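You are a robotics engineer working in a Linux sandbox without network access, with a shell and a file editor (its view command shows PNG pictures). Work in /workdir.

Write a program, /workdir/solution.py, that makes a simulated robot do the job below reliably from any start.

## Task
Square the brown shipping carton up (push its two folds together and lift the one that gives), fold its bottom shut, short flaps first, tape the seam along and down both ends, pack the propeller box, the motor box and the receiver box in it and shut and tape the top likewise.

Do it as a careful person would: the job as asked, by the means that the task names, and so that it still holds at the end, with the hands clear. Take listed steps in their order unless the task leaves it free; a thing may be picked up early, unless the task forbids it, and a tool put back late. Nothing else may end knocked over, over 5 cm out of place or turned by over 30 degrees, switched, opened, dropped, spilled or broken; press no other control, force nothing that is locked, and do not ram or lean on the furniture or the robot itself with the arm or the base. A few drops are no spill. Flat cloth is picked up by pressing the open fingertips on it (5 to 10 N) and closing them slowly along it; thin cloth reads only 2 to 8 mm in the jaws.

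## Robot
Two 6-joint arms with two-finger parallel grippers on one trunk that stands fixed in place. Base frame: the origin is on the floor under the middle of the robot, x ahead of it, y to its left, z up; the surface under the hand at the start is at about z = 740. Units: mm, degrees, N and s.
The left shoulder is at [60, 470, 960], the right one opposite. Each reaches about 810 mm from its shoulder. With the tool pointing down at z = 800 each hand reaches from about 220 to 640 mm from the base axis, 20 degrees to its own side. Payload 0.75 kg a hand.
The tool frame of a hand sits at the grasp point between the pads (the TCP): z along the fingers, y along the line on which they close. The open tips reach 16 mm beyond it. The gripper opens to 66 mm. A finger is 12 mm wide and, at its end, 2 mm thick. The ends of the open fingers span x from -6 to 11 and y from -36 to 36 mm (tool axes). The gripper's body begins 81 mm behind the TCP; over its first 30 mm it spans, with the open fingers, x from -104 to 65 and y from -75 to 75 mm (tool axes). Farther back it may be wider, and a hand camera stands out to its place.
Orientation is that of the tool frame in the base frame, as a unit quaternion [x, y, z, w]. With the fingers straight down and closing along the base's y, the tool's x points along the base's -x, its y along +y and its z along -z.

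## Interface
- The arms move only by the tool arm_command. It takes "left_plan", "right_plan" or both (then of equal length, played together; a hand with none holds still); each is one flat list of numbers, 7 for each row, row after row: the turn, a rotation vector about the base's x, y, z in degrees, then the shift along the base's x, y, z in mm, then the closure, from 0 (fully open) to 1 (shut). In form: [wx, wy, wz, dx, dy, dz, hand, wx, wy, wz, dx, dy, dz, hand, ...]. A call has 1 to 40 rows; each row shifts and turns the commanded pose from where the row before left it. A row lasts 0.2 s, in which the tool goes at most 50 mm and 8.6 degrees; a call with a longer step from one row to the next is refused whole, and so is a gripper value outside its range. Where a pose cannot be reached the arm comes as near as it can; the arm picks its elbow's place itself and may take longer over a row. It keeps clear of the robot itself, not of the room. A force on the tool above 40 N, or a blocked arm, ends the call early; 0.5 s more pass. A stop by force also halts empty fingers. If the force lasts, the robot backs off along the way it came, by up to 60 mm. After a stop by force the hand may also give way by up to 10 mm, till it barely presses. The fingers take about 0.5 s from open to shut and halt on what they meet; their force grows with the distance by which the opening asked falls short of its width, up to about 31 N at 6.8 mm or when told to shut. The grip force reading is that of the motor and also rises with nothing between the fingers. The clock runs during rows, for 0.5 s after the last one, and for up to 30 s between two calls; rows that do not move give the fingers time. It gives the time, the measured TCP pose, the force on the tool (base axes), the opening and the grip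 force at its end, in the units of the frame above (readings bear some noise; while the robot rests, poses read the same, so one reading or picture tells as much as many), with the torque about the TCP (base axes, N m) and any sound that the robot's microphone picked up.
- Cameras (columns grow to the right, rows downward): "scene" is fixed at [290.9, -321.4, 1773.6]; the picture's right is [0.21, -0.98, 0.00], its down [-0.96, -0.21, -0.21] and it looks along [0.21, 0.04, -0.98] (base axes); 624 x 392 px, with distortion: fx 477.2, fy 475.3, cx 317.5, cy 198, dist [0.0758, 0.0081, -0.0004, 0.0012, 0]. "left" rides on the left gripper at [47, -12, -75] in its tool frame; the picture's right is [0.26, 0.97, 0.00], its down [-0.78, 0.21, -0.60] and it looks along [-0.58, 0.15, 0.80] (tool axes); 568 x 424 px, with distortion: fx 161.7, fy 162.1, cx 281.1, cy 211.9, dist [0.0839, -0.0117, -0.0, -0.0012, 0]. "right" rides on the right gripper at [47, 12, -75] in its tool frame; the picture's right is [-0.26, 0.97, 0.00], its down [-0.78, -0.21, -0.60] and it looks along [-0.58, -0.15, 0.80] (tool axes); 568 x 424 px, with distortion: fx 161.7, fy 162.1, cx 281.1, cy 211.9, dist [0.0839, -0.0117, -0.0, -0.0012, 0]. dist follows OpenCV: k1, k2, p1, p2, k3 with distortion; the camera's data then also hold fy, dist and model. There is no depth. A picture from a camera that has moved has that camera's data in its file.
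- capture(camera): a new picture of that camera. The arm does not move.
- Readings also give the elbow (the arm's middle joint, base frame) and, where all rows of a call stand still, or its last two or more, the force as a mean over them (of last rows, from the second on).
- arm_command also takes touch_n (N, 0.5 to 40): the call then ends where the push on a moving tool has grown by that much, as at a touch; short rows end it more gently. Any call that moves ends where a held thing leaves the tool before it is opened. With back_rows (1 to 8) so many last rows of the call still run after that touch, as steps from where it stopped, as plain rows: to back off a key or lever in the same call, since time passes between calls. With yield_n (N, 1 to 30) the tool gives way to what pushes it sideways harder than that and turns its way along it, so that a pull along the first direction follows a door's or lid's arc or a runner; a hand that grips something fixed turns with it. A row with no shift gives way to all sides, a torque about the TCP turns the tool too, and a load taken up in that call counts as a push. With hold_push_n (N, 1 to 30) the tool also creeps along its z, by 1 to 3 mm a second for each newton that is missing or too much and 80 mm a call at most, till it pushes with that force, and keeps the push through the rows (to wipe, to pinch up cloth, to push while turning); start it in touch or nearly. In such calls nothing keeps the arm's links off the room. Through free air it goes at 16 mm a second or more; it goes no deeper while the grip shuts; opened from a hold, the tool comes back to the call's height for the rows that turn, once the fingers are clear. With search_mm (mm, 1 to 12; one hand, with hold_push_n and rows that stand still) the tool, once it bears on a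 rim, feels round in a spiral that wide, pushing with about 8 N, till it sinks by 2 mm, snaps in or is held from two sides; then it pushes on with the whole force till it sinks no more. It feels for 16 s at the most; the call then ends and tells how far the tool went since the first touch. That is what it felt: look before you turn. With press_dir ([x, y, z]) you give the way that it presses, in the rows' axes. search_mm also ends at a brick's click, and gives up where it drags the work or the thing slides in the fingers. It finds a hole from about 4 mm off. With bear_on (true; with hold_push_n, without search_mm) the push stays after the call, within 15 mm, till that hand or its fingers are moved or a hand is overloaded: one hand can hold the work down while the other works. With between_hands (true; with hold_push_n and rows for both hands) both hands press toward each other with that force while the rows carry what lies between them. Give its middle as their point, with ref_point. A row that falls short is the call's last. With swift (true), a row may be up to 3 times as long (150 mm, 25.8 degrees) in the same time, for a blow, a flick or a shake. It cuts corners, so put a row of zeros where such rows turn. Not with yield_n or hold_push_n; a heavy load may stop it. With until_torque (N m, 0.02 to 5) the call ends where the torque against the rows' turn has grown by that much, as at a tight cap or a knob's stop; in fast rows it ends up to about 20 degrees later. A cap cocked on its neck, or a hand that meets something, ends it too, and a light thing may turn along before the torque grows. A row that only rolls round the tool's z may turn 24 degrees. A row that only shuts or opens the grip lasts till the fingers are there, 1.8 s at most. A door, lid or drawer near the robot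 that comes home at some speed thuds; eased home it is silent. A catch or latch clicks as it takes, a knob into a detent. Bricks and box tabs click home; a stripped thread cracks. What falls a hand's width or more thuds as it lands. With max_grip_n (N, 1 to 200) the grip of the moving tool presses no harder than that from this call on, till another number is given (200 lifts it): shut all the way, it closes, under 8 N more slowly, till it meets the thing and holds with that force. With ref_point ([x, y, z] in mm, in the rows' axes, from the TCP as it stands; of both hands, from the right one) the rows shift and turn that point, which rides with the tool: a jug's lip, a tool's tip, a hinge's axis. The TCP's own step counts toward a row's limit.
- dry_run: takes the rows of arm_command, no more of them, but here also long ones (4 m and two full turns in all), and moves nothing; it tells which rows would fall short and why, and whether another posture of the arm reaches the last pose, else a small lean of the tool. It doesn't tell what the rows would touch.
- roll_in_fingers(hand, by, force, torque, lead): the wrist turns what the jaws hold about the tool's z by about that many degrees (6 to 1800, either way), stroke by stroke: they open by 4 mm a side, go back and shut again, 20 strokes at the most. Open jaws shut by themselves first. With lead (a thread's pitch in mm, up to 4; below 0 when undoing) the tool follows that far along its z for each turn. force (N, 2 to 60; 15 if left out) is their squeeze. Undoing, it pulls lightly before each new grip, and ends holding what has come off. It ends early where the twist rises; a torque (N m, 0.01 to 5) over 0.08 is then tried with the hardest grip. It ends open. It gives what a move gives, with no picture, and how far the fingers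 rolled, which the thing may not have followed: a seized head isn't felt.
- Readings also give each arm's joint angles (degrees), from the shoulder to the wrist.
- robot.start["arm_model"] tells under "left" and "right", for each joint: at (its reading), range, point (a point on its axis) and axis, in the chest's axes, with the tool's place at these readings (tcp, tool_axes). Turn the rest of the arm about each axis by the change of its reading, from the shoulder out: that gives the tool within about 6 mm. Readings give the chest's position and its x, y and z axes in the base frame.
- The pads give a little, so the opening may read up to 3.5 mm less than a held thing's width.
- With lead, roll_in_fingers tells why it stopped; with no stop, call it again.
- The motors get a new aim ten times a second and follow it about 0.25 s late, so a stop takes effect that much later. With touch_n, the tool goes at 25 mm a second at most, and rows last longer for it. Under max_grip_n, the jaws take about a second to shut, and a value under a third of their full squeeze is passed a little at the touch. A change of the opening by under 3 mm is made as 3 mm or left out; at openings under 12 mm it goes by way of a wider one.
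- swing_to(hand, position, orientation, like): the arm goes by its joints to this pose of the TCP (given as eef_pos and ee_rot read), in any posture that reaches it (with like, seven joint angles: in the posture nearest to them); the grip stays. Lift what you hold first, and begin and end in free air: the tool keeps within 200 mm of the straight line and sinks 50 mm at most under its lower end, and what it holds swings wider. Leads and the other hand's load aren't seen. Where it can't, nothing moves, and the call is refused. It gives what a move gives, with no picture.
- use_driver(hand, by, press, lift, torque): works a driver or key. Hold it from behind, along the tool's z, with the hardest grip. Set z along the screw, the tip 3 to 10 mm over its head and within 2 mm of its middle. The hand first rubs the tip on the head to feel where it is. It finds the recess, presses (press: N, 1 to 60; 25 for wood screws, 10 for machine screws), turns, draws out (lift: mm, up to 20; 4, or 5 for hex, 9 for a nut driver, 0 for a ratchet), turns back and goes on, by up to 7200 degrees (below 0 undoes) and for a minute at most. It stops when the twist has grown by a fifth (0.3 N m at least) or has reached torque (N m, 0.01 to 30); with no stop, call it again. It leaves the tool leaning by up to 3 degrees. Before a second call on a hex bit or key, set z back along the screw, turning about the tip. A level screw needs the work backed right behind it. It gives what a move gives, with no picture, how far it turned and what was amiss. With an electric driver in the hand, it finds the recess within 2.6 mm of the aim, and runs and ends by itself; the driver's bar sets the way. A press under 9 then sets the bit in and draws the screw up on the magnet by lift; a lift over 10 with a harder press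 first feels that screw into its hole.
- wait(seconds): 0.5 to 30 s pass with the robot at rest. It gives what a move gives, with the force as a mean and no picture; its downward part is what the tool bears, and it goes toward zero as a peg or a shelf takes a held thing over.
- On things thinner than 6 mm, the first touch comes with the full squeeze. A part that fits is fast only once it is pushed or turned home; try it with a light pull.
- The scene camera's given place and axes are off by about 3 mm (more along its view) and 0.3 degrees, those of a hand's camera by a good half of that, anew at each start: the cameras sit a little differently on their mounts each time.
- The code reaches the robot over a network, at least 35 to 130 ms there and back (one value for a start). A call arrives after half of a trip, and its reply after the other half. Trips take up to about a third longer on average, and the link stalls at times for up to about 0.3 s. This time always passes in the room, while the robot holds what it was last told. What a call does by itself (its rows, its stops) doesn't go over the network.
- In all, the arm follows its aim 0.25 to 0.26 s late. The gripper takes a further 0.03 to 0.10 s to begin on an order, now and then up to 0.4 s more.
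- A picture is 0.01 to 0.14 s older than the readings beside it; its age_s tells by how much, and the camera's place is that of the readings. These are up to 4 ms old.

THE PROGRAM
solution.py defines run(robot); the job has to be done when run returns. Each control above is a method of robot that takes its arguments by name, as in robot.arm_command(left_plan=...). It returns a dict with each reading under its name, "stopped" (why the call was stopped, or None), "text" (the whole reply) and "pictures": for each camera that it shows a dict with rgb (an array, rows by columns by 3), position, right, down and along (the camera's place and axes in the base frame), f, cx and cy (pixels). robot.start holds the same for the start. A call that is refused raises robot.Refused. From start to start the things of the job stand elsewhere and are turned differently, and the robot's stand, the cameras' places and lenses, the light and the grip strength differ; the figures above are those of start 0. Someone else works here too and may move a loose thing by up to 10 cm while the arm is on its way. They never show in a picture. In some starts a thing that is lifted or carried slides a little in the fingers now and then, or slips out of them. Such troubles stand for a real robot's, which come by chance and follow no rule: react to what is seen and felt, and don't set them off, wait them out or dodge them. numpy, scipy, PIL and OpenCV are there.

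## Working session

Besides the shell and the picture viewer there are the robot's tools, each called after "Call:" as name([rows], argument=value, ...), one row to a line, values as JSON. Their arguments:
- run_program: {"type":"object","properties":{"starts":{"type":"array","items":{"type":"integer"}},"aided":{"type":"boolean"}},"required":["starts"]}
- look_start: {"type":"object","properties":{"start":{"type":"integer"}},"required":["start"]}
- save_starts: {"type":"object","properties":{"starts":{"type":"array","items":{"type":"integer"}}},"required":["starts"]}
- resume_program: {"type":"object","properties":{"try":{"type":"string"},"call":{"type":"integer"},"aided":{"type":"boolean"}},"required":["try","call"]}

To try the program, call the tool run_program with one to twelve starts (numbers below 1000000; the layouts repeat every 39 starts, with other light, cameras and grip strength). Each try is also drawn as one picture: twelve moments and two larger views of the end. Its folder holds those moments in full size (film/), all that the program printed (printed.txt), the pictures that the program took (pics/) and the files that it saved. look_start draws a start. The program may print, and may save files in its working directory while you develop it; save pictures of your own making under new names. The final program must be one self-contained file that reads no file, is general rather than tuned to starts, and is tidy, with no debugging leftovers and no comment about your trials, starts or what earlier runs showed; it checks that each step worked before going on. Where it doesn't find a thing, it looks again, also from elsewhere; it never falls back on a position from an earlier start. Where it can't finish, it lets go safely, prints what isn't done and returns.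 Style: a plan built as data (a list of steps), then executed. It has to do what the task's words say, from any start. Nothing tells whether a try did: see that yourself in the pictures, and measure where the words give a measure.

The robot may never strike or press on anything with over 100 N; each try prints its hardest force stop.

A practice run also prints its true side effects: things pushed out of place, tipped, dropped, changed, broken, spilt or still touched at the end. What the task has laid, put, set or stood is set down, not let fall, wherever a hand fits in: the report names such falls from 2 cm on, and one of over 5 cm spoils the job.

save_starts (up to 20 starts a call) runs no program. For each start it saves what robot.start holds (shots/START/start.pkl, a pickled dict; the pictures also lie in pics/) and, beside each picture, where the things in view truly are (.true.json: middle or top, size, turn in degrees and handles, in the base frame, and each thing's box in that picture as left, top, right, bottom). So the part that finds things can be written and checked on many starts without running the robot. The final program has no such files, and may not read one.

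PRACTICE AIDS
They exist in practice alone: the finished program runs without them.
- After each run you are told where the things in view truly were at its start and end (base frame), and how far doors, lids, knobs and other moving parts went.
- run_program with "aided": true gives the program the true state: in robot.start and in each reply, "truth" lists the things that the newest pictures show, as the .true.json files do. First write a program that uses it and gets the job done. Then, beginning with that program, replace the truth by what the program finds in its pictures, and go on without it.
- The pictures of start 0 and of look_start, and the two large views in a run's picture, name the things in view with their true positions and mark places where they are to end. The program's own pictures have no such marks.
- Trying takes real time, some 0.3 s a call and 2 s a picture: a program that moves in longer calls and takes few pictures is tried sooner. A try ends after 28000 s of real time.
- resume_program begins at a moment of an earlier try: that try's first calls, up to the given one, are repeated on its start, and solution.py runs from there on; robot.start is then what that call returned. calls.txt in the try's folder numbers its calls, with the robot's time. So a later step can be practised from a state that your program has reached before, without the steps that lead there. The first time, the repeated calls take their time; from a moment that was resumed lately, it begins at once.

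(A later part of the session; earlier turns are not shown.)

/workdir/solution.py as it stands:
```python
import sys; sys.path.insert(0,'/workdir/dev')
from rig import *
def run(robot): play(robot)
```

```bash
cd /workdir; sed -n 740,1064p dev/job.py
```

```text
            if i == 3 and max(self.carton[[5, 7]]) < 15 and max(ahead) > 6 + 99 * self.robot.fake:
                raise Trouble("a hand does not bear on its flap")
        body.move(**{hand: way[6:] for hand, way in ways.items()}, speed=9, hold=20)
        self.robot.tr()  #D
        if body.lag(*HANDS) < 16 + 99 * self.robot.fake:
            self.carton[[5, 7]] = 90
        body.move(**{hand: [(*way[8][:3], way[8][3] / 2), (*way[7][:3], NO_PUSH), way[6][:3], (way[6][0] + 75 * Z,)]
                     for hand, way in ways.items()}, speed=14)

    def short_flaps_down(self):
        return self.square() and min(self.carton[[5, 7]]) > 72

    def slide(self, station):
        """Take the open carton along the table by its back flap."""
        body, goal, height, bend = self.body, self.station(station), self.rim_middle()[2], -self.carton[6]
        if bend < -20 or (norm(self.carton[:2] - goal[:2]) < 12 and abs(self.carton[2] - goal[2]) < 3.5):
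            return

        def grip(place, fan, reach=72):
            x, y, yaw = place
            hinge = A([x, y, height]) + (SHORT + BOARD) / 2 * heading(yaw + self.carton[3])
            return flap_grip(hinge, carton_axes(yaw, 90), 1, bend, fan, reach)

        places = np.linspace(self.carton[:3], goal, 5)
        fan = max(range(0, 50, 5), key=lambda fan: min(25, *(ease("right", *grip(place, fan)) for place in places)) - fan / 20)
        self.approach(right=(*grip(places[0], fan, 112), 0))
        body.go(right=grip(places[0], fan), speed=15)
        body.move(right=(None, None, 1), hold=3)
        if body["right"].width < 1.5:
            raise Trouble("the fingers missed the flap")
        body.move(right=[grip(place, fan) for place in places[1:]], speed=16)
        body.move(right=(None, None, 0.3), hold=2)
        body.move(right=grip(goal, fan, 112), speed=20)
        self.carton[:3] = goal
        if apart(self.see_carton(), goal) > 25:
            raise Trouble("the carton did not follow the hand")

    def fold_long(self):
        """Fold the long flaps down; the left hand stays on them."""
        body, rim_middle, (yaw, _, front, _, back, _) = self.body, self.rim_middle(), self.carton[2:]
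        self.top, across, self.stroked = rim_middle + BOARD * Z, heading(yaw + 90), False

        def on_flap(inward, bend, reach):
            k, s = cs(bend)
            normal = s * Z - k * inward
            return rim_middle + 42 * heading(yaw) - inward * SHORT / 2 + reach * (k * Z + s * inward) + BOARD * normal, normal

        def left(bend, reach, force):
            spot, normal = on_flap(across, bend, reach)
            R = leaning(across, 42 + max(bend, 0) / 9, heading(yaw + 180))
            return spot + 16 * heading(yaw) + 6.5 * abs(R[:, 0] @ normal) * normal - R @ [3.5, 0, TIP], R, 0, -force * normal

        def right(bend, reach, force):
            spot, normal = on_flap(-across, bend, reach)
            R = leaning(-across, 42 - bend / 4, -across)
            return spot - R @ [3.5, 35, TIP], R, 0, -force * normal

        brace, start = left(0, -14, 0), right(back - 14, 66, 0)
        self.approach(left=(brace[0] - 40 * across, *brace[1:3]), right=(start[0] + 25 * unit(across + Z * (back > 0)), *start[1:3]))
        body.go(left=(brace[0] - 6 * across,), right=start, speed=20)
        body.move(left=brace, right=right(back - 3, 66, 0), speed=5)
        steps = [(back + 15, 66, 2.5), (back + 30, 66, 4.5)] if back < 0 else []
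        steps += [step for step in ((35, 64, 5.5), (55, 62, 6), (75, 59, 6.5), (90, 57, 7)) if step[0] > back - 5]
        for part in filter(None, (steps[:3], steps[3:])):
            body.move(left=[left(0, -14, force * cs(bend)[0]) for bend, _, force in part], right=[right(*step) for step in part], speed=9)
        hook, steps = right(90, 57, 10), [(15, 70, 2.5), (30, 70, 5), (45, 72, 5.5), (58, 80, 5), (70, 89, 4.5), (81, 95, 4.5), (90, 97, 5)]
        reach = np.interp(front, *np.transpose(steps)[:2])
        clear = [left(0, 90, 0)] if front > 20 else []
        body.move(left=[(brace[0] - 22 * across,), *clear, left(front - 14, reach, 0)], right=hook, speed=14)
        steps = [(front, reach, 0)] + [step for step in steps if step[0] > front - 3]
        for part in filter(None, (steps[:3], steps[3:5], steps[5:])):
            body.move(left=[left(*step) for step in part],
                      right=[(*hook[:3], hook[3] - force * cs(bend)[0] * across) for bend, _, force in part], speed=9)
            self.robot.tr()  #D
            if body.lag("left") > 22 + 99 * self.robot.fake:
                raise Trouble("the long flaps jam")
        body.move(left=(None, None, None, -13 * Z), right=(None, None, None, NO_PUSH))
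        body.move(right=body.shift("right", 80 * Z + 40 * across), speed=20)
        self.carton[4:] = 90
        self.top[:2] = self.see_carton((8, 8, 3, 2, 0, 0, 0, 0))[:2]

    # ------------------------------------------------------------ taping

    def drag_gun(self, goal):
        """Draw the gun along the table by its handle."""
        body, place, solids = self.body, self.gun, self.obstacles()
        lean = max(range(0, 35, 5), key=lambda lean: min(12, *(room("right", *handle_grip(end, lean), solids) for end in (place, goal))))
        p, R = handle_grip(place, lean)
        self.travel(right=(p + 80 * Z, R, 0), within=5)
        if apart(place, self.see_gun("right")) < 20:
            way = [handle_grip(step, lean) for step in np.linspace(self.gun, goal, 5)]
            self.travel(right=(way[0][0] + 70 * Z, way[0][1], 0), within=3)
            self.handled = True
            body.go(right=way[0], speed=12, within=4)
            body.move(right=(None, None, 1), hold=4)
            body.move(right=way[1:], speed=8)
            body.move(right=(None, None, 0), hold=3)
            body.move(right=body.shift("right", 80 * Z), speed=15)
            self.gun = goal
            self.see_gun("right")

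    def take_gun(self):
        body, arm = self.body, self.body["right"]
        for _ in range(6):
            place, way = self.gun, easy_gun_way(self.gun)
            if way is None:
                self.drag_gun(handy_gun_place(place))
                continue
            self.travel(right=(*way[0], 0), within=5)
            if apart(place, self.see_gun("right")) < 20 and easy_gun_way(self.gun):
                break
        else:
            raise Trouble("the right hand finds no grip on the tape gun")
        way = easy_gun_way(self.gun)
        self.travel(right=(*way[0], 0), within=2.5)
        self.handled = True
        body.go(right=way[1], speed=12)
        body.move(right=(None, None, 1), hold=4)
        if not 17 < arm.width < 30:
            raise Trouble("the fingers missed the gun's handle")
        arm.weight, arm.point = (-GUN_TOOL.T @ GUN_GRIP, 6 * Z), GUN_TOOL.T @ (ROLLER - GUN_GRIP)
        self.loads["right"], self.slip = [placed(GUN, -GUN_TOOL.T @ GUN_GRIP, GUN_TOOL.T)], np.zeros(6)
        body.move(right=way[2:], speed=9)
        self.feel_gun()

    def feel_gun(self):
        """See how the gun sits in the fingers. Returns where its roller is."""
        arm, view = self.body["right"], self.eyes.look("right")

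        def pose(slip):
            axes = arm.R @ (turn(slip[3:]) @ GUN_TOOL).T
            return arm.p - axes @ (GUN_GRIP + slip[:3]), axes

        slip, share = max((match_gun(view, pose, guess, A([8, 1.5, 6, 4, 10, 5.0]), (40, 25, 12, 6, 3, 2))
                           for guess in (self.slip, self.slip * [1, 1, 1, 0, 1, 0])), key=lambda fit: fit[1])
        if share > 0.15:
            self.slip = slip
        p, axes = pose(self.slip)
        self.robot.gun(p, axes, slip, share)  #D
        return p + axes @ ROLLER

    def roller_at(self, along, up, pitch, forward_push=0, upward_push=0):
        travel = heading(self.carton[2])
        roller = self.top + along * travel + up * Z + self.drift * np.cross(Z, travel)
        pose = gun_pose(roller, travel, pitch, GUN_GRIP + self.slip[:3], turn(self.slip[3:]) @ GUN_TOOL)
        return *pose, None, forward_push * travel + upward_push * Z

    def roll(self, way):
        """Lead the roller along a way, keeping it on the seam. Returns how far above the top it ends."""
        for step in way:
            self.body.move(right=self.roller_at(*step), speed=8)
            roller = self.feel_gun() - self.top
            self.drift -= 0.6 * roller @ heading(self.carton[2] + 90)
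        return roller[2]

    def tape(self):
        """Up the far end, along the seam and down the near end in one stroke, while the left hand holds the carton."""
        body, along, across, self.drift = self.body, heading(self.carton[2]), heading(self.carton[2] + 90), 0
        p, R, *_ = self.roller_at(-160, -43, 88)
        self.travel(right=(p + 130 * across + 40 * Z, R))
        body.go(right=(p,), speed=20, within=3)
        self.feel_gun()
        body.go(right=self.roller_at(-146, -43, 88), speed=8)
        self.roll(START_WALL)
        aside = -66 * across - 30 * along
        body.move(left=[body.shift("left", *step) for step in (
            (0, None, NO_PUSH), (18 * Z,), (18 * Z + aside,), (aside,), (aside, None, -14 * Z))], speed=14)
        if self.roll(SEAM + CORNER) > -3:
            self.roll(WIDE_CORNER)
        self.roll(END_WALL)
        for step in CUT:
            self.roll([step])
            if body.heard[-1:] == ["snap"]:
                break
        self.stroked = True
        p, R, *_ = self.roller_at(160, 50, 50)
        body.move(right=[self.roller_at(160, -30, 55), (p, R), (p + 130 * across + 20 * Z,)], speed=14)
        body.move(left=[body.shift("left", 0, None, NO_PUSH), body.shift("left", 60 * Z + aside / 2)], speed=20)

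    def return_gun(self):
        body, place = self.body, self.gun_home if easy_gun_way(self.gun_home) else handy_gun_place(self.gun_home)
        way = easy_gun_way(place)
        self.travel(right=way[-1])
        body.move(right=way[-2:0:-1], speed=9)
        self.unload("right")
        self.gun = place
        body.move(right=(None, None, 0.2), hold=3)
        body.move(right=way[0], speed=15)
        self.see_gun("right")

    def tidy_up(self):
        if not self.tidy():
            self.drag_gun(self.gun_home)

    def tidy(self):
        """Whether the gun lies as it was found. This leaves the hands clear."""
        off = self.see_gun(None) - self.gun_home
        return norm(off[:2]) < 25 and abs(off[2]) < 16

    def sealed(self):
        """Whether the long flaps stay shut under tape; without it they spring half open."""
        if min(self.see_carton()[[4, 6]]) > 78 and self.stroked and self.tape_shows():
            return True
        self.carton[[4, 6]] = self.carton[[4, 6]].clip(max=53)
        return False

    def tape_shows(self):
        """Whether the tape shows along the seam and down both ends."""
        top, along, across = self.rim_middle() + BOARD * Z, heading(self.carton[2]), heading(self.carton[2] + 90)
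        shares = [taped(self.eyes.look(), top - 110 * along, along, across, 220)]
        for hand, side in SIDE.items():
            edge = top + side * (LONG / 2 + BOARD) * along
            seen = []
            for pose in wall_lookouts(hand, self.eyes.mounts[hand], edge - 25 * Z, side * along, self.obstacles())[:9:4]:
                if min(shares) > 0.7 and max(seen, default=0) <= 0.7:
                    self.travel(**{hand: (*pose, 0)}, within=99)
                    seen.append(taped(self.eyes.look(hand), edge - 14 * Z, -Z, across, 20))
            shares.append(max(seen, default=1))
            self.withdraw(hand)
        print('    sealed', shares, self.robot.truth.get('red tape gun'))  #D
        return min(shares) > 0.7

    # ------------------------------------------------------------ turning over

    def turn_over(self):
        """Lift the carton between both hands, roll it over and set it down on its bottom."""
        body, place = self.body, self.carton[:3]
        station, end = self.station("turning"), self.station("packing")
        self.approach(**wall_grips(place, 856, 0, gap=40))
        body.go(**wall_grips(place, 856, 0, gap=6), speed=12)
        body.move(**together([wall_grips(place, 856, 0), wall_grips(place, 856, 0, 10)]), speed=3, hold=1)
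        if body.lag(*HANDS) > 14 + 99 * self.robot.fake:
            raise Trouble("the carton is not between the hands")
        body.move(**together([wall_grips(place, 885, 0, 10), wall_grips(station, 930, 0, 10)]), speed=14)
        body.move(**together([wall_grips(station, 930, roll, 10) for roll in range(15, 181, 15)]), speed=16)
        self.robot.tr()  #D
        self.upright, self.carton = True, A([*end, 180 - self.carton[3], 0, 0, 0, 0])
        body.move(**together([wall_grips(end, 840, 180, 10), wall_grips(end, 813, 180, 10)]), speed=10)
        body.move(**together([wall_grips(end, 813, 180), wall_grips(end, 822, 180, gap=40)]), speed=10)

    def turned(self):
        return self.square() and self.upright

    def spread_flaps(self):
        """Bend the long top flaps outward, to make way for the hand."""
        body, yaw, stages = self.body, self.carton[2], []
        for bend, reach, lean in ((-20, 68, 28), (-4, 68, 26), (13, 68, 24), (30, 66, 20), (45, 64, 16), (62, 62, 14)):
            k, s = cs(bend)
            stages.append({})
            for hand, side in SIDE.items():
                outward = -side * heading(yaw + 90)
                normal, R = s * Z - k * outward, leaning(-outward, lean, np.cross(outward, Z))
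                tip = self.rim_middle() + BOARD * Z + SHORT / 2 * outward + reach * (k * Z + s * outward)
                push = -np.clip(bend / 30, 0, 1) * 330 / reach * normal
                stages[-1][hand] = tip + 6 * abs(R[:, 0] @ normal) * normal - R @ [3.5, 0, TIP], R, 0, push
        self.approach(**{hand: (p + 45 * Z, R, 0) for hand, (p, R, *_) in stages[0].items()})
        body.go(**stages[0], speed=15)
        body.move(**together(stages[1:]), speed=9, hold=3)
        body.move(**{hand: [(*stages[3][hand][:3], NO_PUSH), stages[1][hand], (stages[1][hand][0] + 45 * Z,)] for hand in HANDS}, speed=14)
        self.carton[[4, 6]] = -31

    def flaps_spread(self):
        return max(self.see_carton()[[4, 6]]) < -18


# ---------------------------------------------------------------- the plan

# A stage is a list of steps and a check, each given as a method of Job with its arguments.
# A stage without a check is made of steps that raise Trouble where they fail.
Stage = namedtuple("Stage", "title steps check")
SHORT_FLAPS = [(Job.slide, "short flaps"), (Job.fold_short,)]
SEAL = [(Job.slide, "seam"), (Job.fold_long,), (Job.take_gun,), (Job.tape,), (Job.return_gun,)]
PLAN = [
    Stage("calibrate the arms", [(Job.calibrate,)], None),
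    Stage("find the things", [(Job.survey,)], None),
    Stage("make room", [(Job.make_room,)], (Job.roomy,)),
    Stage("set the boxes aside", [(Job.clear_table,)], (Job.table_clear,)),
    Stage("open the flat carton", [(Job.place_blank,), (Job.catch_flap,), (Job.pull_open,)], (Job.stands,)),
    Stage("square the carton up", [(Job.square_up,)], (Job.square,)),
    Stage("fold the bottom's short flaps", [(Job.square_up,), *SHORT_FLAPS], (Job.short_flaps_down,)),
    Stage("shut and tape the bottom", SEAL, (Job.sealed,)),
    Stage("turn the carton over", [(Job.turn_over,)], (Job.turned,)),
    Stage("spread the top's long flaps", [(Job.spread_flaps,)], (Job.flaps_spread,)),
    *(Stage(f"pack the {name}", [(Job.slide, "packing"), (Job.pack, name)], (Job.packed, name)) for name in PACKING),
    Stage("fold the top's short flaps", SHORT_FLAPS, (Job.short_flaps_down,)),
    Stage("shut and tape the top", SEAL, (Job.sealed,)),
    Stage("put the tape gun back and clear the hands", [(Job.tidy_up,)], (Job.tidy,)),
]
TRIES = 4


def perform(job, stage):
    """Do a stage till its check holds, TRIES times at most."""
    def call(method, *arguments):
        print('==', method.__name__, *arguments)  #D
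        return method(job, *arguments)

    troubled = False
    for _ in range(TRIES):
        try:
            if troubled:
                job.recover()
                if stage.check and call(*stage.check):
                    return True
            troubled = False
            for step in stage.steps:
                call(*step)
            if not stage.check or call(*stage.check):
                return True
            print(f"{stage.title}: it did not work")
        except (Trouble, job.robot.Refused) as trouble:
            print(f"{stage.title}: {trouble}")
            troubled = True
    return False


def run(robot):
    job = Job(robot)
    for index, stage in enumerate(PLAN):
        if not perform(job, stage):
            with suppress(Trouble, robot.Refused):
                job.recover()
            print("Not done:", "; ".join(left.title for left in PLAN[index:]))
            return
        print("Done:", stage.title)
```

```bash
cd /workdir; ls runs/085_start22; grep -v '^ *[LR] \|^ *left\|^ *right' runs/085_start22/log.txt | cut -c1-220 | head -90
```

```text
0_18.pkl
1_24.pkl
2_32.pkl
3_71.pkl
calls.txt
film
film.png
log.txt
pics
printed.txt
solution.py
#### 0 calibrate the arms
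== calibrate
[1 3s]  L p[239 441 1053] e[-1 1 3] r[0 -1 0] F[3 -1 5] w66 R p[239 -442 1052] e[-1 -2 2] r[0 -1 0] F[4 1 3] w66
   blank [ 339.1  -68.8 -101.6] [336.0, -79.0, 742.0] -102.0
[4 9s]  L p[267 20 959] e[-2 1 -6] r[0 0 0] F[-4 10 -1] w66 R p[311 -387 943] e[0 1 -2] r[0 0 0] F[1 0 4] w66
[7 12s]  L p[342 17 902] e[3 2 -2] r[0 0 0] F[-9 8 1] w66 R p[333 -326 934] e[0 0 -2] r[0 0 0] F[-6 -3 -3] w66
[10 16s]  L p[276 66 924] e[0 0 0] r[0 0 0] F[6 -8 -1] w66 R p[278 -386 935] e[0 0 2] r[0 0 0] F[4 3 2] w66
[13 20s]  L p[386 48 928] e[0 1 -1] r[0 0 0] F[-8 7 -1] w66 R p[262 -351 964] e[0 -1 -2] r[0 0 0] F[-5 0 -3] w66
[16 27s]  L p[389 65 942] e[-1 -1 -1] r[0 0 0] F[8 -6 -3] w66 R p[381 -389 900] e[1 -1 -1] r[0 -1 0] F[-7 2 1] w66
   bundle [-0.2  0.3  0.1  4.7  3.6  1.7 -1.  -0.2 -0.5  5.5  0.9  0.4 -0.9 -0.4  1.2 -0.2  0.1  0.2 -3.4 -3.1  0.4] 0.5919528631625253 11
#### 1 find the things
== survey
[19 37s]  L p[291 190 1000] e[1 0 0] r[0 0 0] F[0 1 -5] w66 R p[289 -569 1000] e[-1 1 0] r[0 0 0] F[0 0 -6] w66
[22 40s]  L p[239 440 1055] e[-1 0 5] r[0 -1 0] F[3 -1 6] w66 R p[238 -441 1052] e[-2 -1 2] r[1 -1 -1] F[4 -1 5] w66
   edges [196. 192. 196.] [400. 400. 400.] leaflet [ 506. -144.  -87.]
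   blank [ 335.5  -71.8 -101.4] [336.0, -79.0, 742.0] -102.0
   gun [ 481.8 -520.1  -12.6] 1.0 [[475.0, -531.0, 769.0], -15.0]
      cand [421.9 176.1  65.9] 1.0 0.8 1.0
   box propeller box [421.9 176.1  65.9] [[423.0, 168.0, 757.0], 67.0]
      cand [223.1 167.9  53.8] 0.85 0.97 0.99
   box motor box [223.1 167.9  53.8] [[226.0, 160.0, 760.0], -127.0]
      cand [556.4 180.2 117.2] 0.9 0.98 0.99
   box receiver box [556.4 180.2 117.2] [[558.0, 172.0, 755.0], -63.0]
#### 2 make room
== make_room
[25 45s]  R p[488 -141 813] e[-4 3 -7] r[0 0 0] F[-6 -7 2] w66
[26 46s]  R p[492 -144 816] e[0 1 -4] r[0 0 0] F[8 7 -5] w66
[27 47s]  R p[502 -145 783] e[2 -1 2] r[0 0 0] F[-8 -6 3] w66
[28 48s]  R p[502 -145 781] e[1 -1 0] r[0 0 0] F[2 1 3] w66
[29 51s]  R p[551 -138 782] e[-3 3 1] r[0 0 0] F[-12 -9 4] w66
[30 52s]  R p[533 -144 814] e[-2 -1 -7] r[0 1 0] F[11 8 -4] w66
[31 56s]  R p[236 -441 1052] e[-4 -1 2] r[0 -1 0] F[4 1 4] w66
   leaflet [ 547.9 -141.8  -87. ] [ 550. -164.  -87.] {'name': 'leaflet', 'centre': [648.0, -148.0, 873.0], 'size': [420.0, 193.0, 265.0], 'yaw': -88.0, 'tilt': 0, 'foot_top_z': [740.0, 1005.0]}
== roomy
#### 3 set the boxes aside
== clear_table
[33 62s]  L p[236 186 840] e[1 2 -2] r[0 0 0] F[0 0 3] w66
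      cand [219.4 165.9  52.8] 0.89 0.85 0.95
      cand [219.4 165.9  52.8] 0.89 0.85 0.95
   box motor box [219.4 165.9  52.8] [[226.0, 160.0, 760.0], -127.0]
[35 63s]  L p[232 181 802] e[1 0 0] r[0 0 0] F[3 0 3] w66
[36 64s]  L p[231 183 771] e[-1 1 -1] r[0 0 0] F[-3 4 4] w66
[37 66s]  L p[231 180 772] e[0 -2 0] r[0 0 0] F[-4 3 0] w46
[38 67s]  L p[231 183 841] e[0 1 -1] r[0 0 0] F[0 1 -7] w46
[39 73s]  L p[290 290 838] e[0 0 1] r[0 0 0] F[4 -6 -5] w46
[40 74s]  L p[289 289 786] e[-1 -1 0] r[0 0 0] F[1 -2 1] w46
[41 75s]  L p[291 290 773] e[1 0 1] r[0 0 0] F[-4 4 2] w46
[42 76s]  L p[293 289 773] e[3 -1 1] r[0 -1 0] F[-2 3 4] w66
[43 78s]  L p[291 290 843] e[1 0 1] r[0 0 0] F[0 1 -5] w66
[44 83s]  L p[421 178 834] e[-1 1 -3] r[0 0 0] F[-10 6 0] w66
      cand [417.1 178.4  67. ] 1.0 0.4 0.74
      cand [417.1 178.4  67. ] 1.0 0.4 0.74
   box propeller box [417.1 178.4  67. ] [[423.0, 168.0, 757.0], 67.0]
[46 85s]  L p[417 179 797] e[0 0 0] r[0 0 0] F[1 -1 3] w66
[47 86s]  L p[417 179 766] e[0 1 -1] r[0 0 0] F[1 0 3] w66
[48 87s]  L p[417 180 766] e[0 1 -1] r[0 0 0] F[-7 6 1] w43
[49 88s]  L p[415 180 832] e[-2 1 -5] r[1 0 0] F[0 0 -7] w43
[50 93s]  L p[440 291 830] e[0 1 -2] r[0 0 0] F[9 -5 -5] w43
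[51 94s]  L p[439 290 782] e[-1 0 1] r[0 0 0] F[2 -1 3] w43
[52 95s]  L p[440 291 767] e[0 1 0] r[0 0 0] F[-7 4 2] w43
[53 96s]  L p[441 290 767] e[1 0 0] r[0 0 0] F[-5 2 3] w66
[54 98s]  L p[440 292 835] e[0 2 -2] r[0 1 0] F[0 0 -6] w66
[55 101s]  L p[555 182 831] e[-2 1 -1] r[1 0 0] F[-14 7 1] w66
      cand [552.6 185.4 117.9] 0.99 0.82 0.94
      cand [552.6 185.4 117.9] 0.99 0.82 0.94
   box receiver box [552.6 185.4 117.9] [[558.0, 172.0, 755.0], -63.0]
[57 102s]  L p[553 185 791] e[0 -1 -1] r[0 0 0] F[2 -1 3] w66
[58 103s]  L p[552 186 761] e[-1 0 -1] r[0 0 0] F[0 0 3] w66
[59 105s]  L p[553 185 761] e[0 -1 -1] r[0 0 0] F[-4 2 3] w53
[60 106s]  L p[551 187 824] e[-1 1 -8] r[0 1 0] F[2 -2 -7] w53
[61 109s]  L p[575 291 820] e[0 1 -7] r[0 1 0] F[16 -6 -5] w53
[62 110s]  L p[575 290 826] e[0 0 -1] r[0 0 0] F[13 -5 -6] w53
[63 112s]  L p[577 290 784] e[2 0 8] r[0 -1 0] F[2 -1 3] w53
[64 113s]  L p[575 289 777] e[0 -1 1] r[0 0 0] F[-13 4 1] w53
[65 114s]  L p[577 290 764] e[2 0 2] r[0 0 0] F[-7 3 2] w53
[66 115s]  L p[577 289 763] e[2 -1 1] r[0 0 0] F[-11 4 3] w66
[67 116s]  L p[573 289 827] e[-2 -1 -5] r[0 1 0] F[0 1 -6] w66
== table_clear
[68 120s]  L p[238 438 1054] e[-2 -2 4] r[-1 -1 0] F[3 -2 4] w66
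      cand [448.8 288.8   0.6] 0.93 0.84 1.0
      cand [449.  288.8   0.6] 0.93 0.84 1.0
   box propeller box [448.8 288.8   0.6] [[451.0, 280.0, 757.0], 180.0]
      cand [320.2 291.5   0.5] 0.86 0.98 1.0
      cand [320.3 291.5 180.2] 0.88 0.98 1.0
   box motor box [320.3 291.5 180.2] [[323.0, 284.0, 760.0], 0.0]
      cand [584.9 284.7  -0.3] 0.93 0.99 0.99
      cand [585.  284.6  -0.3] 0.93 0.99 0.99
   box receiver box [584.9 284.7  -0.3] [[587.0, 275.0, 755.0], -1.0]
#### 4 open the flat carton
== place_blank
```

```bash
cd /workdir; cat dev/rig.py; cat dev/build.py; cat dev/S
```

```text
"""dev harness: logging, truth, resume, fake robot"""
import sys, os, pickle, traceback, time; sys.path.insert(0,'/workdir/dev')
import core
from core import *
import lib
np.set_printoptions(precision=1, suppress=True, linewidth=170)
def log(self,reply,plans):
    out=f"[{self.robot.n} {reply['time_s']:.0f}s] {(reply['stopped'] or '')[:60]}{','.join(self.heard)}{[(k[:22],v) for k,v in reply.items() if 'reach' in k or 'short' in k] or ''}"
    for h in plans:
        a=self[h]; i=lambda v:' '.join('%.0f'%x for x in v)
        out+=f" {h[0].upper()} p[{i(a.p)}] e[{i(a.p-a.goal[0])}] r[{i(rotvec(a.R@a.goal[1].T))}] F[{i(a.force)}] w{a.width:.0f}"
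    print(out.replace('-0 ','0 ').replace('-0]','0]'))
Body.log=log
class Count:
    def __init__(s,robot,n=0): s.r=robot; s.n=n; s.start=robot.start; s.Refused=robot.Refused; s.truth={}; s.note(s.start); s.fake=isinstance(robot,Fake)
    def note(s,r):
        for t in r.get('truth',[]) or []: s.truth[t['name'].replace('brown shipping carton','c').strip()]=t
    def __getattr__(s,k):
        if k.startswith('__'): raise AttributeError(k)
        def f(**kw):
            s.n+=1; r=getattr(s.r,k)(**kw); s.note(r)
            if k!='arm_command' and r.get('heard'): print('    HEARD',k,r['heard'])
            return r
        return f
    def __reduce__(s): return (int,(s.n,))
    def tr(s,*cams):
        if s.fake or not s.truth: return s.truth
        s.truth={}
        for c in cams or ('scene',): s.capture(camera=c)
        c=s.truth.get('c',{}); sh=lambda k:''.join(w[0] for w in k.split()).upper().replace('F','f',1) if k.startswith('front') else ''.join(w[0] for w in k.split()).upper()
        an={k[2:]:t['now'] for k,t in s.truth.items() if 'now' in t}
        print('    truth',*[c[k] for k in ('centre','yaw','tilt') if k in c],' '.join(f'{sh(k)}={v:.0f}' for k,v in sorted(an.items(),key=lambda kv:kv[0].split()[1:]+[kv[0]]) if abs(v)>1.5))
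        g=s.truth.get('red tape gun'); job=getattr(Count,'job',None)
        if g and job and g['centre'][2]>790:
            import mo,job as J; a=job.body['right']; c,G=mo.guntruth(g,a.R@J.GUN_TOOL.T); ro=c+G@J.ROLLER; loc=''
            if hasattr(job,'top'): t=heading(job.carton[2]); loc=A([t,np.cross(Z,t),Z])@(ro-job.top)
            print('    roller',ro.round(),loc,'psi %.0f'%math.degrees(math.atan2(-G[2,0],G[2,1])),'cant %.0f'%math.degrees(G[2,2]),'tcp',(G.T@(a.p-c)).round(),'slip',rotvec(G.T@a.R@J.GUN_TOOL.T).round())
        for k in s.truth:
            if not k.startswith('c') and k not in ('red tape gun','leaflet','motor box','propeller box','receiver box'): print('    ',s.truth[k])
        return s.truth
    def gun(s,p,axes,slip,share):
        import mo,job as J; job=Count.job; t=heading(job.carton[2]); B=A([t,np.cross(Z,t),Z]); top=getattr(job,'top',Z); out='      ro %s slip %s %.2f'%((B@(p+axes@J.ROLLER-top)).round(),slip.round(),share)
        g=s.truth.pop('red tape gun',None); c=s.truth.get('c')
        if g and c and not isinstance(s.r,Fake):
            cc,G=mo.guntruth(g,axes); t=heading(c['yaw']); B=A([t,np.cross(Z,t),Z]); top=at(A(c['centre'])+86.75*B[1]*(-1 if job.upright else 1),top[2]); B=B*(-1 if job.upright else 1); B[2]=Z
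            out+=' true %s psi %.0f cant %.0f'%((B@(cc+G@J.ROLLER-top)).round(),math.degrees(math.atan2(-G[2,0],G[2,1])),math.degrees(G[2,2]))
        print(out.replace('. ',' ').replace('.]',']'))
class Fake:
    Refused=KeyboardInterrupt
    def __init__(s,start):
        s.start=pickle.load(open(f'/workdir/shots/{start}/start.pkl','rb')); s.t=0
        import lay; s.start['truth']=list(lay.load(start).values())
        s.q={h:Arm(h,s.start).q for h in HANDS}; s.cmd={h:forward(h,s.q[h]-SAG) for h in HANDS}; s.w={h:66 for h in HANDS}; s.clear=None
        s.HP={h:{} for h in HANDS}
    def pts(s,h):
        w=int(s.w[h]/11+.5)*11
        if w not in s.HP[h]: s.HP[h][w]=lib.handpts(h,w)
        p,R=forward(h,s.q[h]); P=s.HP[h][w]; return p+P@R.T,P[:,2]<-12
    def leafgap(s,P):
        import eye; j=Count.job; L=getattr(s,'leaf',None)
        if L is None: return 999
        for h in HANDS:
            if j.loads[h]: P=np.vstack([P,eye.skin(eye.placed(j.loads[h][0],*forward(h,s.q[h])),20)])
        n=-unit(L[0,3]); u=unit(L[0,1]); w=(P-L[0,0])@u; d=(P-L[0,0])@n; d=d[(w>-5)&(w<435)&(P[:,2]<1015)]
        return d.min() if len(d) else 999
    def fat(s):
        names=[f.name for f in traceback.extract_stack()]; return s.boxw() if {'pick','park','pack','set_down'}&set(names) else 23. if {'take_gun','tape','return_gun'}&set(names) else 0
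    def boxw(s):
        import eye; f=sys._getframe()
        while 'name' not in f.f_locals or f.f_locals['name'] not in eye.BOXES: f=f.f_back
        return eye.BOXES[f.f_locals['name']].size[1]-2.
    def reply(s):
        r={'stopped':None,'time_s':s.t,'pictures':s.start['pictures']}
        for h in HANDS:
            p,R=forward(h,s.q[h]); j=s.q[h]*([-1,1,1,-1,1,-1] if h=='left' else 1)
            r.update({h+'_eef_pos':p,h+'_ee_rot':Rotation.from_matrix(R).as_quat(),h+'_width':max(s.w[h],3. if not s.fat() else s.fat()),h+'_wrist_force':[0,0,0],h+'_joint angles':np.insert(j,2,0)})
        return r
    def arm_command(s,**kw):
        pl={h:A(kw[h+'_plan']).reshape(-1,7) for h in HANDS if h+'_plan' in kw}; m=[999]*4; q6={h:999 for h in pl}
        for i in range(len(next(iter(pl.values())))):
            for h,P in pl.items():
                r=P[i]; assert norm(r[:3])<8.6 and norm(r[3:6])<50,r
                p,R=s.cmd[h]; s.cmd[h]=(p+r[3:6],turn(r[:3])@R); q=inverse(h,*s.cmd[h],s.q[h]); assert q is not None
                q=q+SAG; d=q-s.q[h]; s.q[h]=s.q[h]+np.sign(d)*np.maximum(abs(d)-FRICTION,0); s.w[h]=66*(1-r[6]); q6[h]=min(q6[h],abs(q[4]))
            (a,ua),(b,ub)=s.pts('left'),s.pts('right'); both=np.vstack([a[ua],b[ub]])
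            c=[lib.gap(a,b),np.maximum(both[:,0]-172,both[:,2]-835).min(),both[:,2].min()-740,s.leafgap(np.vstack([a,b]))]
            m=np.minimum(m,c); s.t+=.2
        s.t+=.6
        print('        hh %.0f plat %.0f tab %.0f thing %.0f'%tuple(m),*[f'{h[0]}{s.q[h].round().astype(int)} q6>{q6[h]:.0f}' for h in pl])
        return s.reply()
    def capture(s,camera): return s.reply()
    def wait(s,seconds): s.t+=seconds; return s.reply()
def play(robot,first=0,last=99,state=None,after=(),before=()):
    """stages first..last of the plan; extra steps are functions of the job"""
    import job as J
    if not isinstance(robot,Fake): sys.stdout=open('log.txt','w',buffering=1)
    if state:
        job=pickle.load(open('/workdir/runs/'+state,'rb')); rb=Count(robot,job.robot); job.robot=job.body.robot=job.eyes.robot=rb
    else: rb=Count(robot); job=J.Job(rb)
    Count.job=job
    try:
        for f in before: f(job)
        for i,st in list(enumerate(J.PLAN))[first:last+1]:
            print('####',i,st.title)
            if not J.perform(job,st):
                print('FAILED',st.title); job.recover(); return job
            if not isinstance(robot,Fake): pickle.dump(job,open(f'{i}_{rb.n}.pkl','wb'))
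        for f in after: f(job)
        print('ALL DONE')
    except Exception: print('CRASH',traceback.format_exc()[-900:])
    return job
def draw(view,solids,error=np.zeros(6),found=None,sc=2):
    import eye
    im=cv2.resize(np.clip(view.rgb,0,255).astype(np.uint8)[:,:,::-1],None,fx=sc,fy=sc,interpolation=cv2.INTER_CUBIC)
    i,w,r=eye.rim(solids,4); P=np.einsum('ni,nij->nj',w,solids[i]); o=view.place+error[:3]
    ok=(eye.entry(solids,o,P-o)>0.995)&((P-o)@view.axes[:,2]>.4*norm(P-o,axis=1))
    for u in view.pixels(P[ok],error): cv2.circle(im,tuple(int(x) for x in (u+.5)*sc),0,(255,0,0),1)
    if found is not None:
        for u in found[1]: cv2.circle(im,tuple(int(x) for x in (u+.5)*sc),2,(0,0,255),-1)
    return im
def things(path):
    import json
    d=json.load(open(path)); d=d['things'] if isinstance(d,dict) else d
    return {t['name'].replace('brown shipping carton','c').strip():t for t in d}
"""merge core, eye and job into a self-contained solution"""
import sys
HEAD=open('/workdir/dev/head.txt').read()
out=HEAD
for n in ('core','eye','job'):
    lines=[l for l in open(f'/workdir/dev/{n}.py').read().split('\n') if not l.endswith('#D')]
    t='\n'.join(lines).replace(' + 99 * self.robot.fake','').strip('\n')
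    out+=t+('\n\n\n' if n!='job' else '\n')
assert 'fake' not in out and 'truth' not in out and '#D' not in out
compile(out,'solution.py','exec')
open(sys.argv[1] if sys.argv[1:] else '/workdir/solution.py','w').write(out)
print(len(out.split('\n')),'lines')
#!/bin/bash
# summary of a batch: S 082
for d in /workdir/runs/$1*; do echo "== $(basename $d): $(grep -E '^(FAILED|ALL|CRASH)' $d/log.txt) $(grep -E '^\[[0-9]' $d/log.txt | tail -1 | cut -d']' -f1) $(grep -E '^    sealed' $d/log.txt | sed -E 's/np.float64//g; s/\].*//; s/[()]//g; s/(\.[0-9][0-9])[0-9]*/\1/g' | tr -d '\n' | sed 's/ *sealed//g') $(grep -E '^    inside' $d/log.txt | sed 's/    inside//' | tr '\n' ';')"; grep -E "^[a-z].*: |Error" $d/log.txt | cut -c1-130 | sed 's/^/     /'; done
```

```bash
cd /workdir; sed -n '/^#### 4/,$p' runs/085_start22/log.txt | cut -c1-220 | head -120
```

```text
#### 4 open the flat carton
== place_blank
   blank [ 335.6  -71.8 -101.4] [336.0, -79.0, 742.0] -102.0
[73 125s]  R p[337 -173 825] e[-1 2 -4] r[0 0 0] F[-5 -6 3] w66
[74 126s]  R p[338 -173 777] e[0 1 -2] r[0 0 0] F[1 2 3] w66
[75 127s]  R p[338 -174 771] e[0 0 1] r[0 0 0] F[0 1 19] w66
[76 130s]  R p[437 -66 770] e[-2 -2 0] r[0 0 0] F[-11 -11 16] w66
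[77 132s]  R p[436 -65 825] e[-3 -1 -6] r[0 1 0] F[-1 0 -5] w66
[78 136s]  R p[237 -439 1053] e[-3 1 3] r[0 0 0] F[4 1 3] w66
   blank [410.4  30.2 -87.6] [411.0, 22.0, 742.0] -88.0
== catch_flap
[80 142s]  L p[422 -86 854] e[-3 1 -7] r[1 1 0] F[-8 12 1] w66 R p[297 -151 879] e[1 -1 -3] r[0 0 0] F[-3 -6 3] w66
[81 143s]  L p[428 -85 779] e[2 2 -2] r[0 0 0] F[-7 11 5] w66 R p[296 -150 780] e[1 0 -2] r[0 0 0] F[2 2 2] w66
[82 144s] [('right hand out of reac', "row 2 (row 2: the arm would meet the robot's body; short by 4.0 mm and 0.0 degrees)")] L p[427 -86 773] e[1 0 2] r[0 0 0] F[-5 8 6] w66 R p[296 -151 775] e[1 0 3] r[-1 0 0] F[1 0 4]
[83 146s]  L p[425 -90 772] e[-1 -3 2] r[0 0 0] F[3 -3 5] w66 R p[314 -151 787] e[8 0 7] r[0 -1 0] F[-1 -1 -6] w66
[84 146s]  L p[424 -90 772] e[-2 -4 2] r[-1 0 -1] F[0 2 5] w66 R p[314 -149 798] e[7 1 7] r[0 -1 0] F[0 -1 -7] w66
[85 148s]  L p[424 -91 772] e[-2 -4 2] r[-1 0 -1] F[1 2 5] w66 R p[323 -149 819] e[9 1 9] r[0 -1 -1] F[0 -1 -6] w66
[86 149s]  L p[421 -92 773] e[-4 -5 2] r[-1 0 -1] F[-2 7 6] w66 R p[338 -150 836] e[11 -1 9] r[0 -1 0] F[0 -2 -6] w66
[87 150s]  L p[421 -92 773] e[-5 -5 2] r[0 0 -1] F[1 2 4] w66 R p[355 -151 848] e[11 -3 7] r[0 -1 0] F[0 0 -6] w66
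[88 151s]  L p[421 -92 773] e[-5 -6 2] r[-1 0 -1] F[5 -5 4] w66 R p[370 -151 855] e[10 -4 7] r[0 -1 -1] F[-4 -6 0] w66
[89 153s]  R p[341 -152 827] e[11 -3 7] r[0 -1 -1] F[1 2 4] w0
    truth [408.0, 19.0, 742.0] -88.0 0 BW=178 LW=2 RW=2
open the flat carton: the flap slipped off the finger
[91 155s]  L p[436 -110 806] e[15 -18 34] r[-4 -3 0] F[0 -1 -4] w66
[92 157s]  L p[427 -95 872] e[14 -15 29] r[-3 -3 0] F[7 -10 -5] w66
[93 158s]  R p[342 -150 832] e[1 2 5] r[0 0 0] F[1 0 -5] w22
[94 161s]  R p[330 -153 904] e[2 2 6] r[0 0 0] F[1 -1 -6] w22
[95 165s]  L p[254 424 1096] e[14 -16 46] r[-1 -7 0] F[4 -1 4] w66
[96 169s]  R p[239 -439 1058] e[-1 1 8] r[0 -1 0] F[4 2 3] w22
== stands
   stands [ 357.5 -113.9  -86.3   66.7   46.6   49.5  -45.4  -11.5] 0.35
== place_blank
[98 172s]  L p[252 424 1085] e[12 -16 35] r[-1 -6 0] F[3 -1 4] w66
   blank [407.   26.2 -87.8] [408.0, 19.0, 742.0] -88.0
== catch_flap
[100 177s]  L p[442 -98 888] e[20 -7 27] r[-4 -2 1] F[-10 13 0] w66 R p[295 -161 880] e[4 -6 -2] r[-1 1 0] F[-3 -7 2] w66
[101 180s]  L p[432 -97 873] e[10 -6 12] r[-2 -1 1] F[7 -9 1] w66
[102 181s]  L p[430 -101 881] e[8 -11 20] r[-2 -1 0] F[9 -14 -3] w66
[103 182s] [('right hand out of reac', "row 3 (row 3: the arm would meet the robot's body; short by 11.0 mm and 0.0 degrees)")] L p[430 -101 813] e[8 -11 33] r[-3 -2 0] F[-3 5 2] w66 R p[291 -157 792] e[-1 -3 11] r[0 0 0
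[104 186s]  L p[422 -95 791] e[0 -5 10] r[-1 0 0] F[-2 3 3] w66 R p[290 -155 787] e[-1 -1 5] r[-1 1 1] F[-2 -5 4] w66
[105 187s] [('right hand out of reac', "row 3 (row 3: the arm would meet the robot's body; short by 3.0 mm and 0.0 degrees)")] L p[423 -94 788] e[1 -4 7] r[-1 -1 0] F[1 -3 3] w66 R p[287 -156 786] e[-4 -2 4] r[-1 2 1] F[
[106 188s] [('right hand out of reac', "row 1 (row 1: the arm would meet the robot's body; short by 4.0 mm and 2.0 degrees)")] L p[423 -94 786] e[2 -3 15] r[-1 -1 0] F[-7 9 3] w66 R p[287 -156 786] e[-4 -2 14] r[-1 2 1] 
[107 190s]  L p[415 -101 786] e[-7 -10 15] r[-1 -1 -1] F[-5 6 2] w66 R p[307 -151 814] e[6 3 24] r[0 0 1] F[-1 0 -6] w66
[108 191s]  L p[411 -103 786] e[-11 -12 15] r[-1 -1 -1] F[4 -4 2] w66 R p[309 -150 816] e[6 4 25] r[0 0 1] F[-3 -5 2] w66
[109 192s]  L p[406 -106 785] e[-16 -15 14] r[-1 0 -2] F[4 -4 0] w66 R p[319 -148 836] e[9 5 25] r[0 0 1] F[0 -1 -6] w66
[110 193s]  L p[404 -107 785] e[-18 -17 14] r[-1 0 -2] F[2 -3 2] w66 R p[334 -148 852] e[11 4 24] r[0 -1 1] F[-1 0 -6] w66
[111 194s]  L p[402 -108 784] e[-20 -17 14] r[-1 0 -2] F[1 -3 1] w66 R p[353 -149 865] e[12 3 24] r[0 -1 1] F[-1 -2 -5] w66
[112 195s]  L p[409 -103 784] e[-13 -13 13] r[-2 0 -1] F[5 -4 2] w66 R p[363 -147 869] e[7 4 22] r[-1 -1 2] F[-7 -7 1] w66
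[113 197s]  R p[337 -151 843] e[10 1 23] r[0 0 1] F[1 2 3] w0
    truth [408.0, 19.0, 742.0] -88.0 0 BW=178 LW=2 RW=2
open the flat carton: the flap slipped off the finger
[115 199s]  L p[425 -129 836] e[25 -21 53] r[-4 -5 -2] F[-7 17 -3] w66
[116 201s]  L p[411 -118 891] e[18 -23 38] r[-4 -3 0] F[3 -5 -7] w66
[117 203s]  R p[341 -150 861] e[5 2 18] r[-1 0 1] F[0 -3 -8] w22
[118 205s]  R p[334 -158 919] e[9 -4 4] r[-3 1 0] F[4 2 -20] w21
[119 210s]  L p[261 404 1128] e[21 -36 78] r[0 -9 0] F[4 -3 4] w66
[120 214s]  R p[252 -437 1080] e[12 3 30] r[-3 0 0] F[4 1 3] w22
== stands
   stands [ 356.6 -112.2  -86.2   65.2   52.3   65.1  -45.1   -9.8] 0.35
== place_blank
[122 217s]  L p[267 403 1139] e[27 -37 89] r[-1 -14 1] F[4 -3 6] w66
[123 224s]  L p[267 403 1136] e[27 -37 86] r[-1 -14 0] F[2 -1 6] w66
   blank [407.   26.3 -87.8] [408.0, 19.0, 742.0] -88.0
== catch_flap
[125 229s]  L p[456 -125 952] e[35 -34 91] r[-10 -6 1] F[-12 16 -2] w66 R p[301 -155 920] e[10 -1 38] r[1 0 1] F[0 2 4] w66
[126 230s] [('left hand out of reach', 'row 2 (row 2: the arm is stretched; short by 30.0 mm and 3.0 degrees)')] L p[474 -147 1009] e[53 -57 149] r[-16 -10 1] F[-3 3 1] w66 R p[303 -153 927] e[11 2 46] r[-1 0 3] F[-1 -1 
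[128 235s]  L p[461 -130 943] e[39 -39 83] r[-10 -7 1] F[14 -21 0] w66 R p[307 -143 968] e[16 12 86] r[-1 -1 6] F[2 4 4] w66
[129 236s] [('left hand out of reach', 'row 2 (row 2: the arm is stretched; short by 5.0 mm and 1.0 degrees)')] L p[480 -156 1004] e[58 -66 223] r[-19 -12 1] F[-6 8 0] w66 R p[318 -132 992] e[27 22 211] r[-1 -2 10] F[1 3
[131 237s] stopped in row 2 (left hand): the force on the tool passed i L p[478 -152 972] e[0 0 0] r[0 0 0] F[-5 6 -6] w66 R p[326 -125 1032] e[0 0 0] r[0 0 0] F[0 -1 -1] w66
open the flat carton: stopped in row 2 (left hand): the force on the tool passed its limit at 40 N (the readings are from after the stop); the commanded pose is now the measured one
[132 238s] stopped in row 3 (left hand): the force on the tool passed i L p[472 -153 970] e[0 0 0] r[0 0 0] F[-12 18 -4] w66
[133 240s]  R p[320 -116 1028] e[-4 7 -4] r[0 -1 1] F[1 0 4] w66
[134 242s]  R p[310 -118 1093] e[-2 9 -11] r[0 -1 0] F[0 0 -6] w66
[135 247s]  L p[239 437 1073] e[-1 -3 23] r[-1 -4 -2] F[3 -2 4] w66
[136 251s]  R p[242 -439 1048] e[2 1 -2] r[-2 0 0] F[4 2 3] w66
== stands
   stands [ 356.8 -112.7  -86.3   65.8   43.3   37.1  -44.9  -10.2] 0.34
== place_blank
   blank [407.1  26.2 -87.8] [408.0, 19.0, 742.0] -88.0
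== catch_flap
[139 258s]  L p[412 -92 862] e[-10 -1 2] r[-1 0 0] F[-8 13 1] w66 R p[290 -157 877] e[-2 -2 -4] r[0 0 1] F[-3 -4 2] w66
[140 259s]  L p[423 -90 869] e[1 0 8] r[-1 0 0] F[-9 14 0] w66
[141 260s] [('right hand out of reac', "row 3 (row 3: the arm would meet the robot's body; short by 21.0 mm and 0.0 degrees)")] L p[424 -93 795] e[2 -3 14] r[-1 -1 0] F[0 0 3] w66 R p[287 -161 798] e[-5 -6 16] r[-1 0 0] 
[142 262s]  L p[424 -91 793] e[2 0 12] r[-1 -1 0] F[-2 3 2] w66 R p[292 -150 801] e[0 5 19] r[1 0 1] F[-4 -5 3] w66
[143 264s]  L p[422 -90 790] e[0 1 9] r[0 0 0] F[-6 10 3] w66 R p[291 -152 800] e[-1 2 18] r[1 0 1] F[0 2 3] w66
[144 266s] [('right hand out of reac', "row 8 (row 8: the arm would meet the robot's body; short by 4.0 mm and 0.0 degrees)")] L p[417 -88 772] e[-4 2 1] r[0 0 -1] F[9 -14 15] w66 R p[293 -148 790] e[1 6 19] r[2 0 0] F[1
[145 269s]  L p[416 -87 772] e[-6 4 1] r[0 0 0] F[0 4 18] w66 R p[310 -146 818] e[8 8 23] r[2 -1 0] F[0 0 -6] w66
[146 269s]  L p[416 -87 772] e[-6 4 1] r[0 0 0] F[0 4 17] w66 R p[311 -145 815] e[9 9 25] r[2 -1 0] F[-2 -5 2] w66
[147 271s]  L p[416 -87 772] e[-6 3 1] r[0 0 -1] F[3 0 19] w66 R p[322 -144 836] e[12 9 26] r[2 -1 0] F[1 0 -4] w66
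[148 272s]  L p[416 -87 772] e[-6 3 1] r[0 0 -1] F[9 -8 17] w66 R p[337 -144 852] e[14 8 25] r[2 -2 0] F[-1 0 -6] w66
[149 273s]  L p[415 -87 772] e[-6 3 1] r[0 0 -1] F[9 -7 17] w66 R p[356 -145 865] e[15 6 24] r[2 -2 0] F[-1 -1 -6] w66
[150 274s]  L p[415 -87 772] e[-6 3 1] r[0 0 -1] F[9 -8 17] w66 R p[371 -147 871] e[15 4 24] r[2 -2 0] F[-5 -6 2] w66
[151 276s]  R p[340 -147 843] e[13 5 23] r[2 -1 0] F[2 2 4] w0
    truth [406.0, 21.0, 742.0] -88.0 0 BW=178 LW=2 RW=2
open the flat carton: the flap slipped off the finger
FAILED open the flat carton
[153 278s]  L p[415 -85 773] e[0 2 1] r[0 0 0] F[9 -16 -6] w66
[154 280s]  L p[408 -75 843] e[0 1 1] r[0 0 0] F[9 -14 -5] w66
[155 282s]  R p[345 -137 865] e[6 11 22] r[2 -1 0] F[1 2 -4] w22
[156 284s]  R p[335 -140 938] e[8 11 23] r[2 -2 1] F[1 1 -6] w22
[157 289s]  L p[244 437 1079] e[4 -3 29] r[0 -2 0] F[5 -1 4] w66
[158 293s]  R p[251 -439 1081] e[11 1 31] r[-3 -2 -2] F[4 0 4] w22
```

View /workdir/runs/085_start22/film.png

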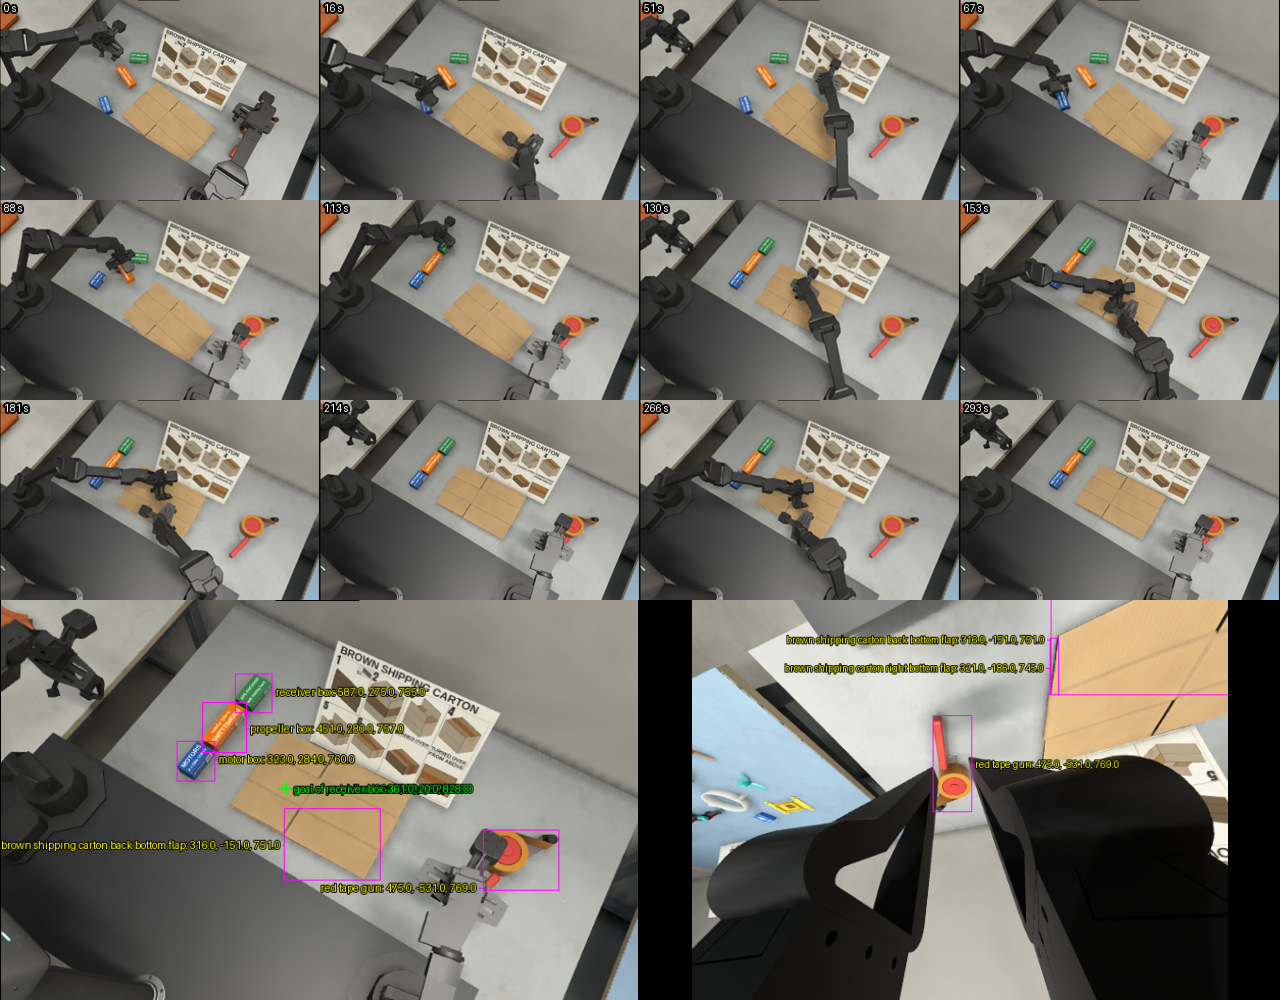

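```bash
cd /workdir; sed -n 78,90p runs/085_start22/calls.txt | cut -c1-400; grep -h "out of reac" runs/*/log.txt | sed -E 's/^\[[0-9]+ [0-9]+s\] //' | cut -c1-150 | sed -E 's/[0-9]+\.[0-9]/N/g; s/row [0-9]+/row K/g; s/\)\].*//' | sort | uniq -c | sort -rn | head; grep -c "out of reac" runs/08[0-5]*/log.txt | grep -v ':0'
```

```text
78 136.4 s arm_command
79 136.4 s capture
80 141.5 s arm_command
81 142.8 s arm_command
82 143.7 s arm_command
83 145.5 s arm_command
84 146.4 s arm_command
85 147.6 s arm_command
86 148.8 s arm_command
87 149.9 s arm_command
88 150.9 s arm_command
89 152.8 s arm_command
90 152.9 s capture
      9 pack the receiver box: the receiver box is out of reach
      7 [('right hand out of reac', "row K (row K: the arm would meet the robot's body; short by N mm and N degrees)"
      4 [('left hand out of reach', 'row K (row K: the arm is stretched; short by N mm and N degrees)'
      3 [('left hand out of reach', 'row K (row K: joint 5 at its end (1 is at the shoulder); short by N mm and N degrees)'
      1 core.Trouble: the receiver box is out of reach
      1 [N]   [('left hand out of reach', 'row K (row K: joint 2 at its end (1 is at the shoulder); short by N mm and N degrees)'
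      1 [('left hand out of reach', "row K (row K: the arm would meet the robot's body; short by N mm and N degrees)"
      1     raise Trouble(f"the {name} is out of reach")
runs/081_start23/log.txt:1
runs/081_start3/log.txt:3
runs/081_start31/log.txt:2
runs/081_start9/log.txt:3
runs/085_start16/log.txt:6
runs/085_start22/log.txt:8
```

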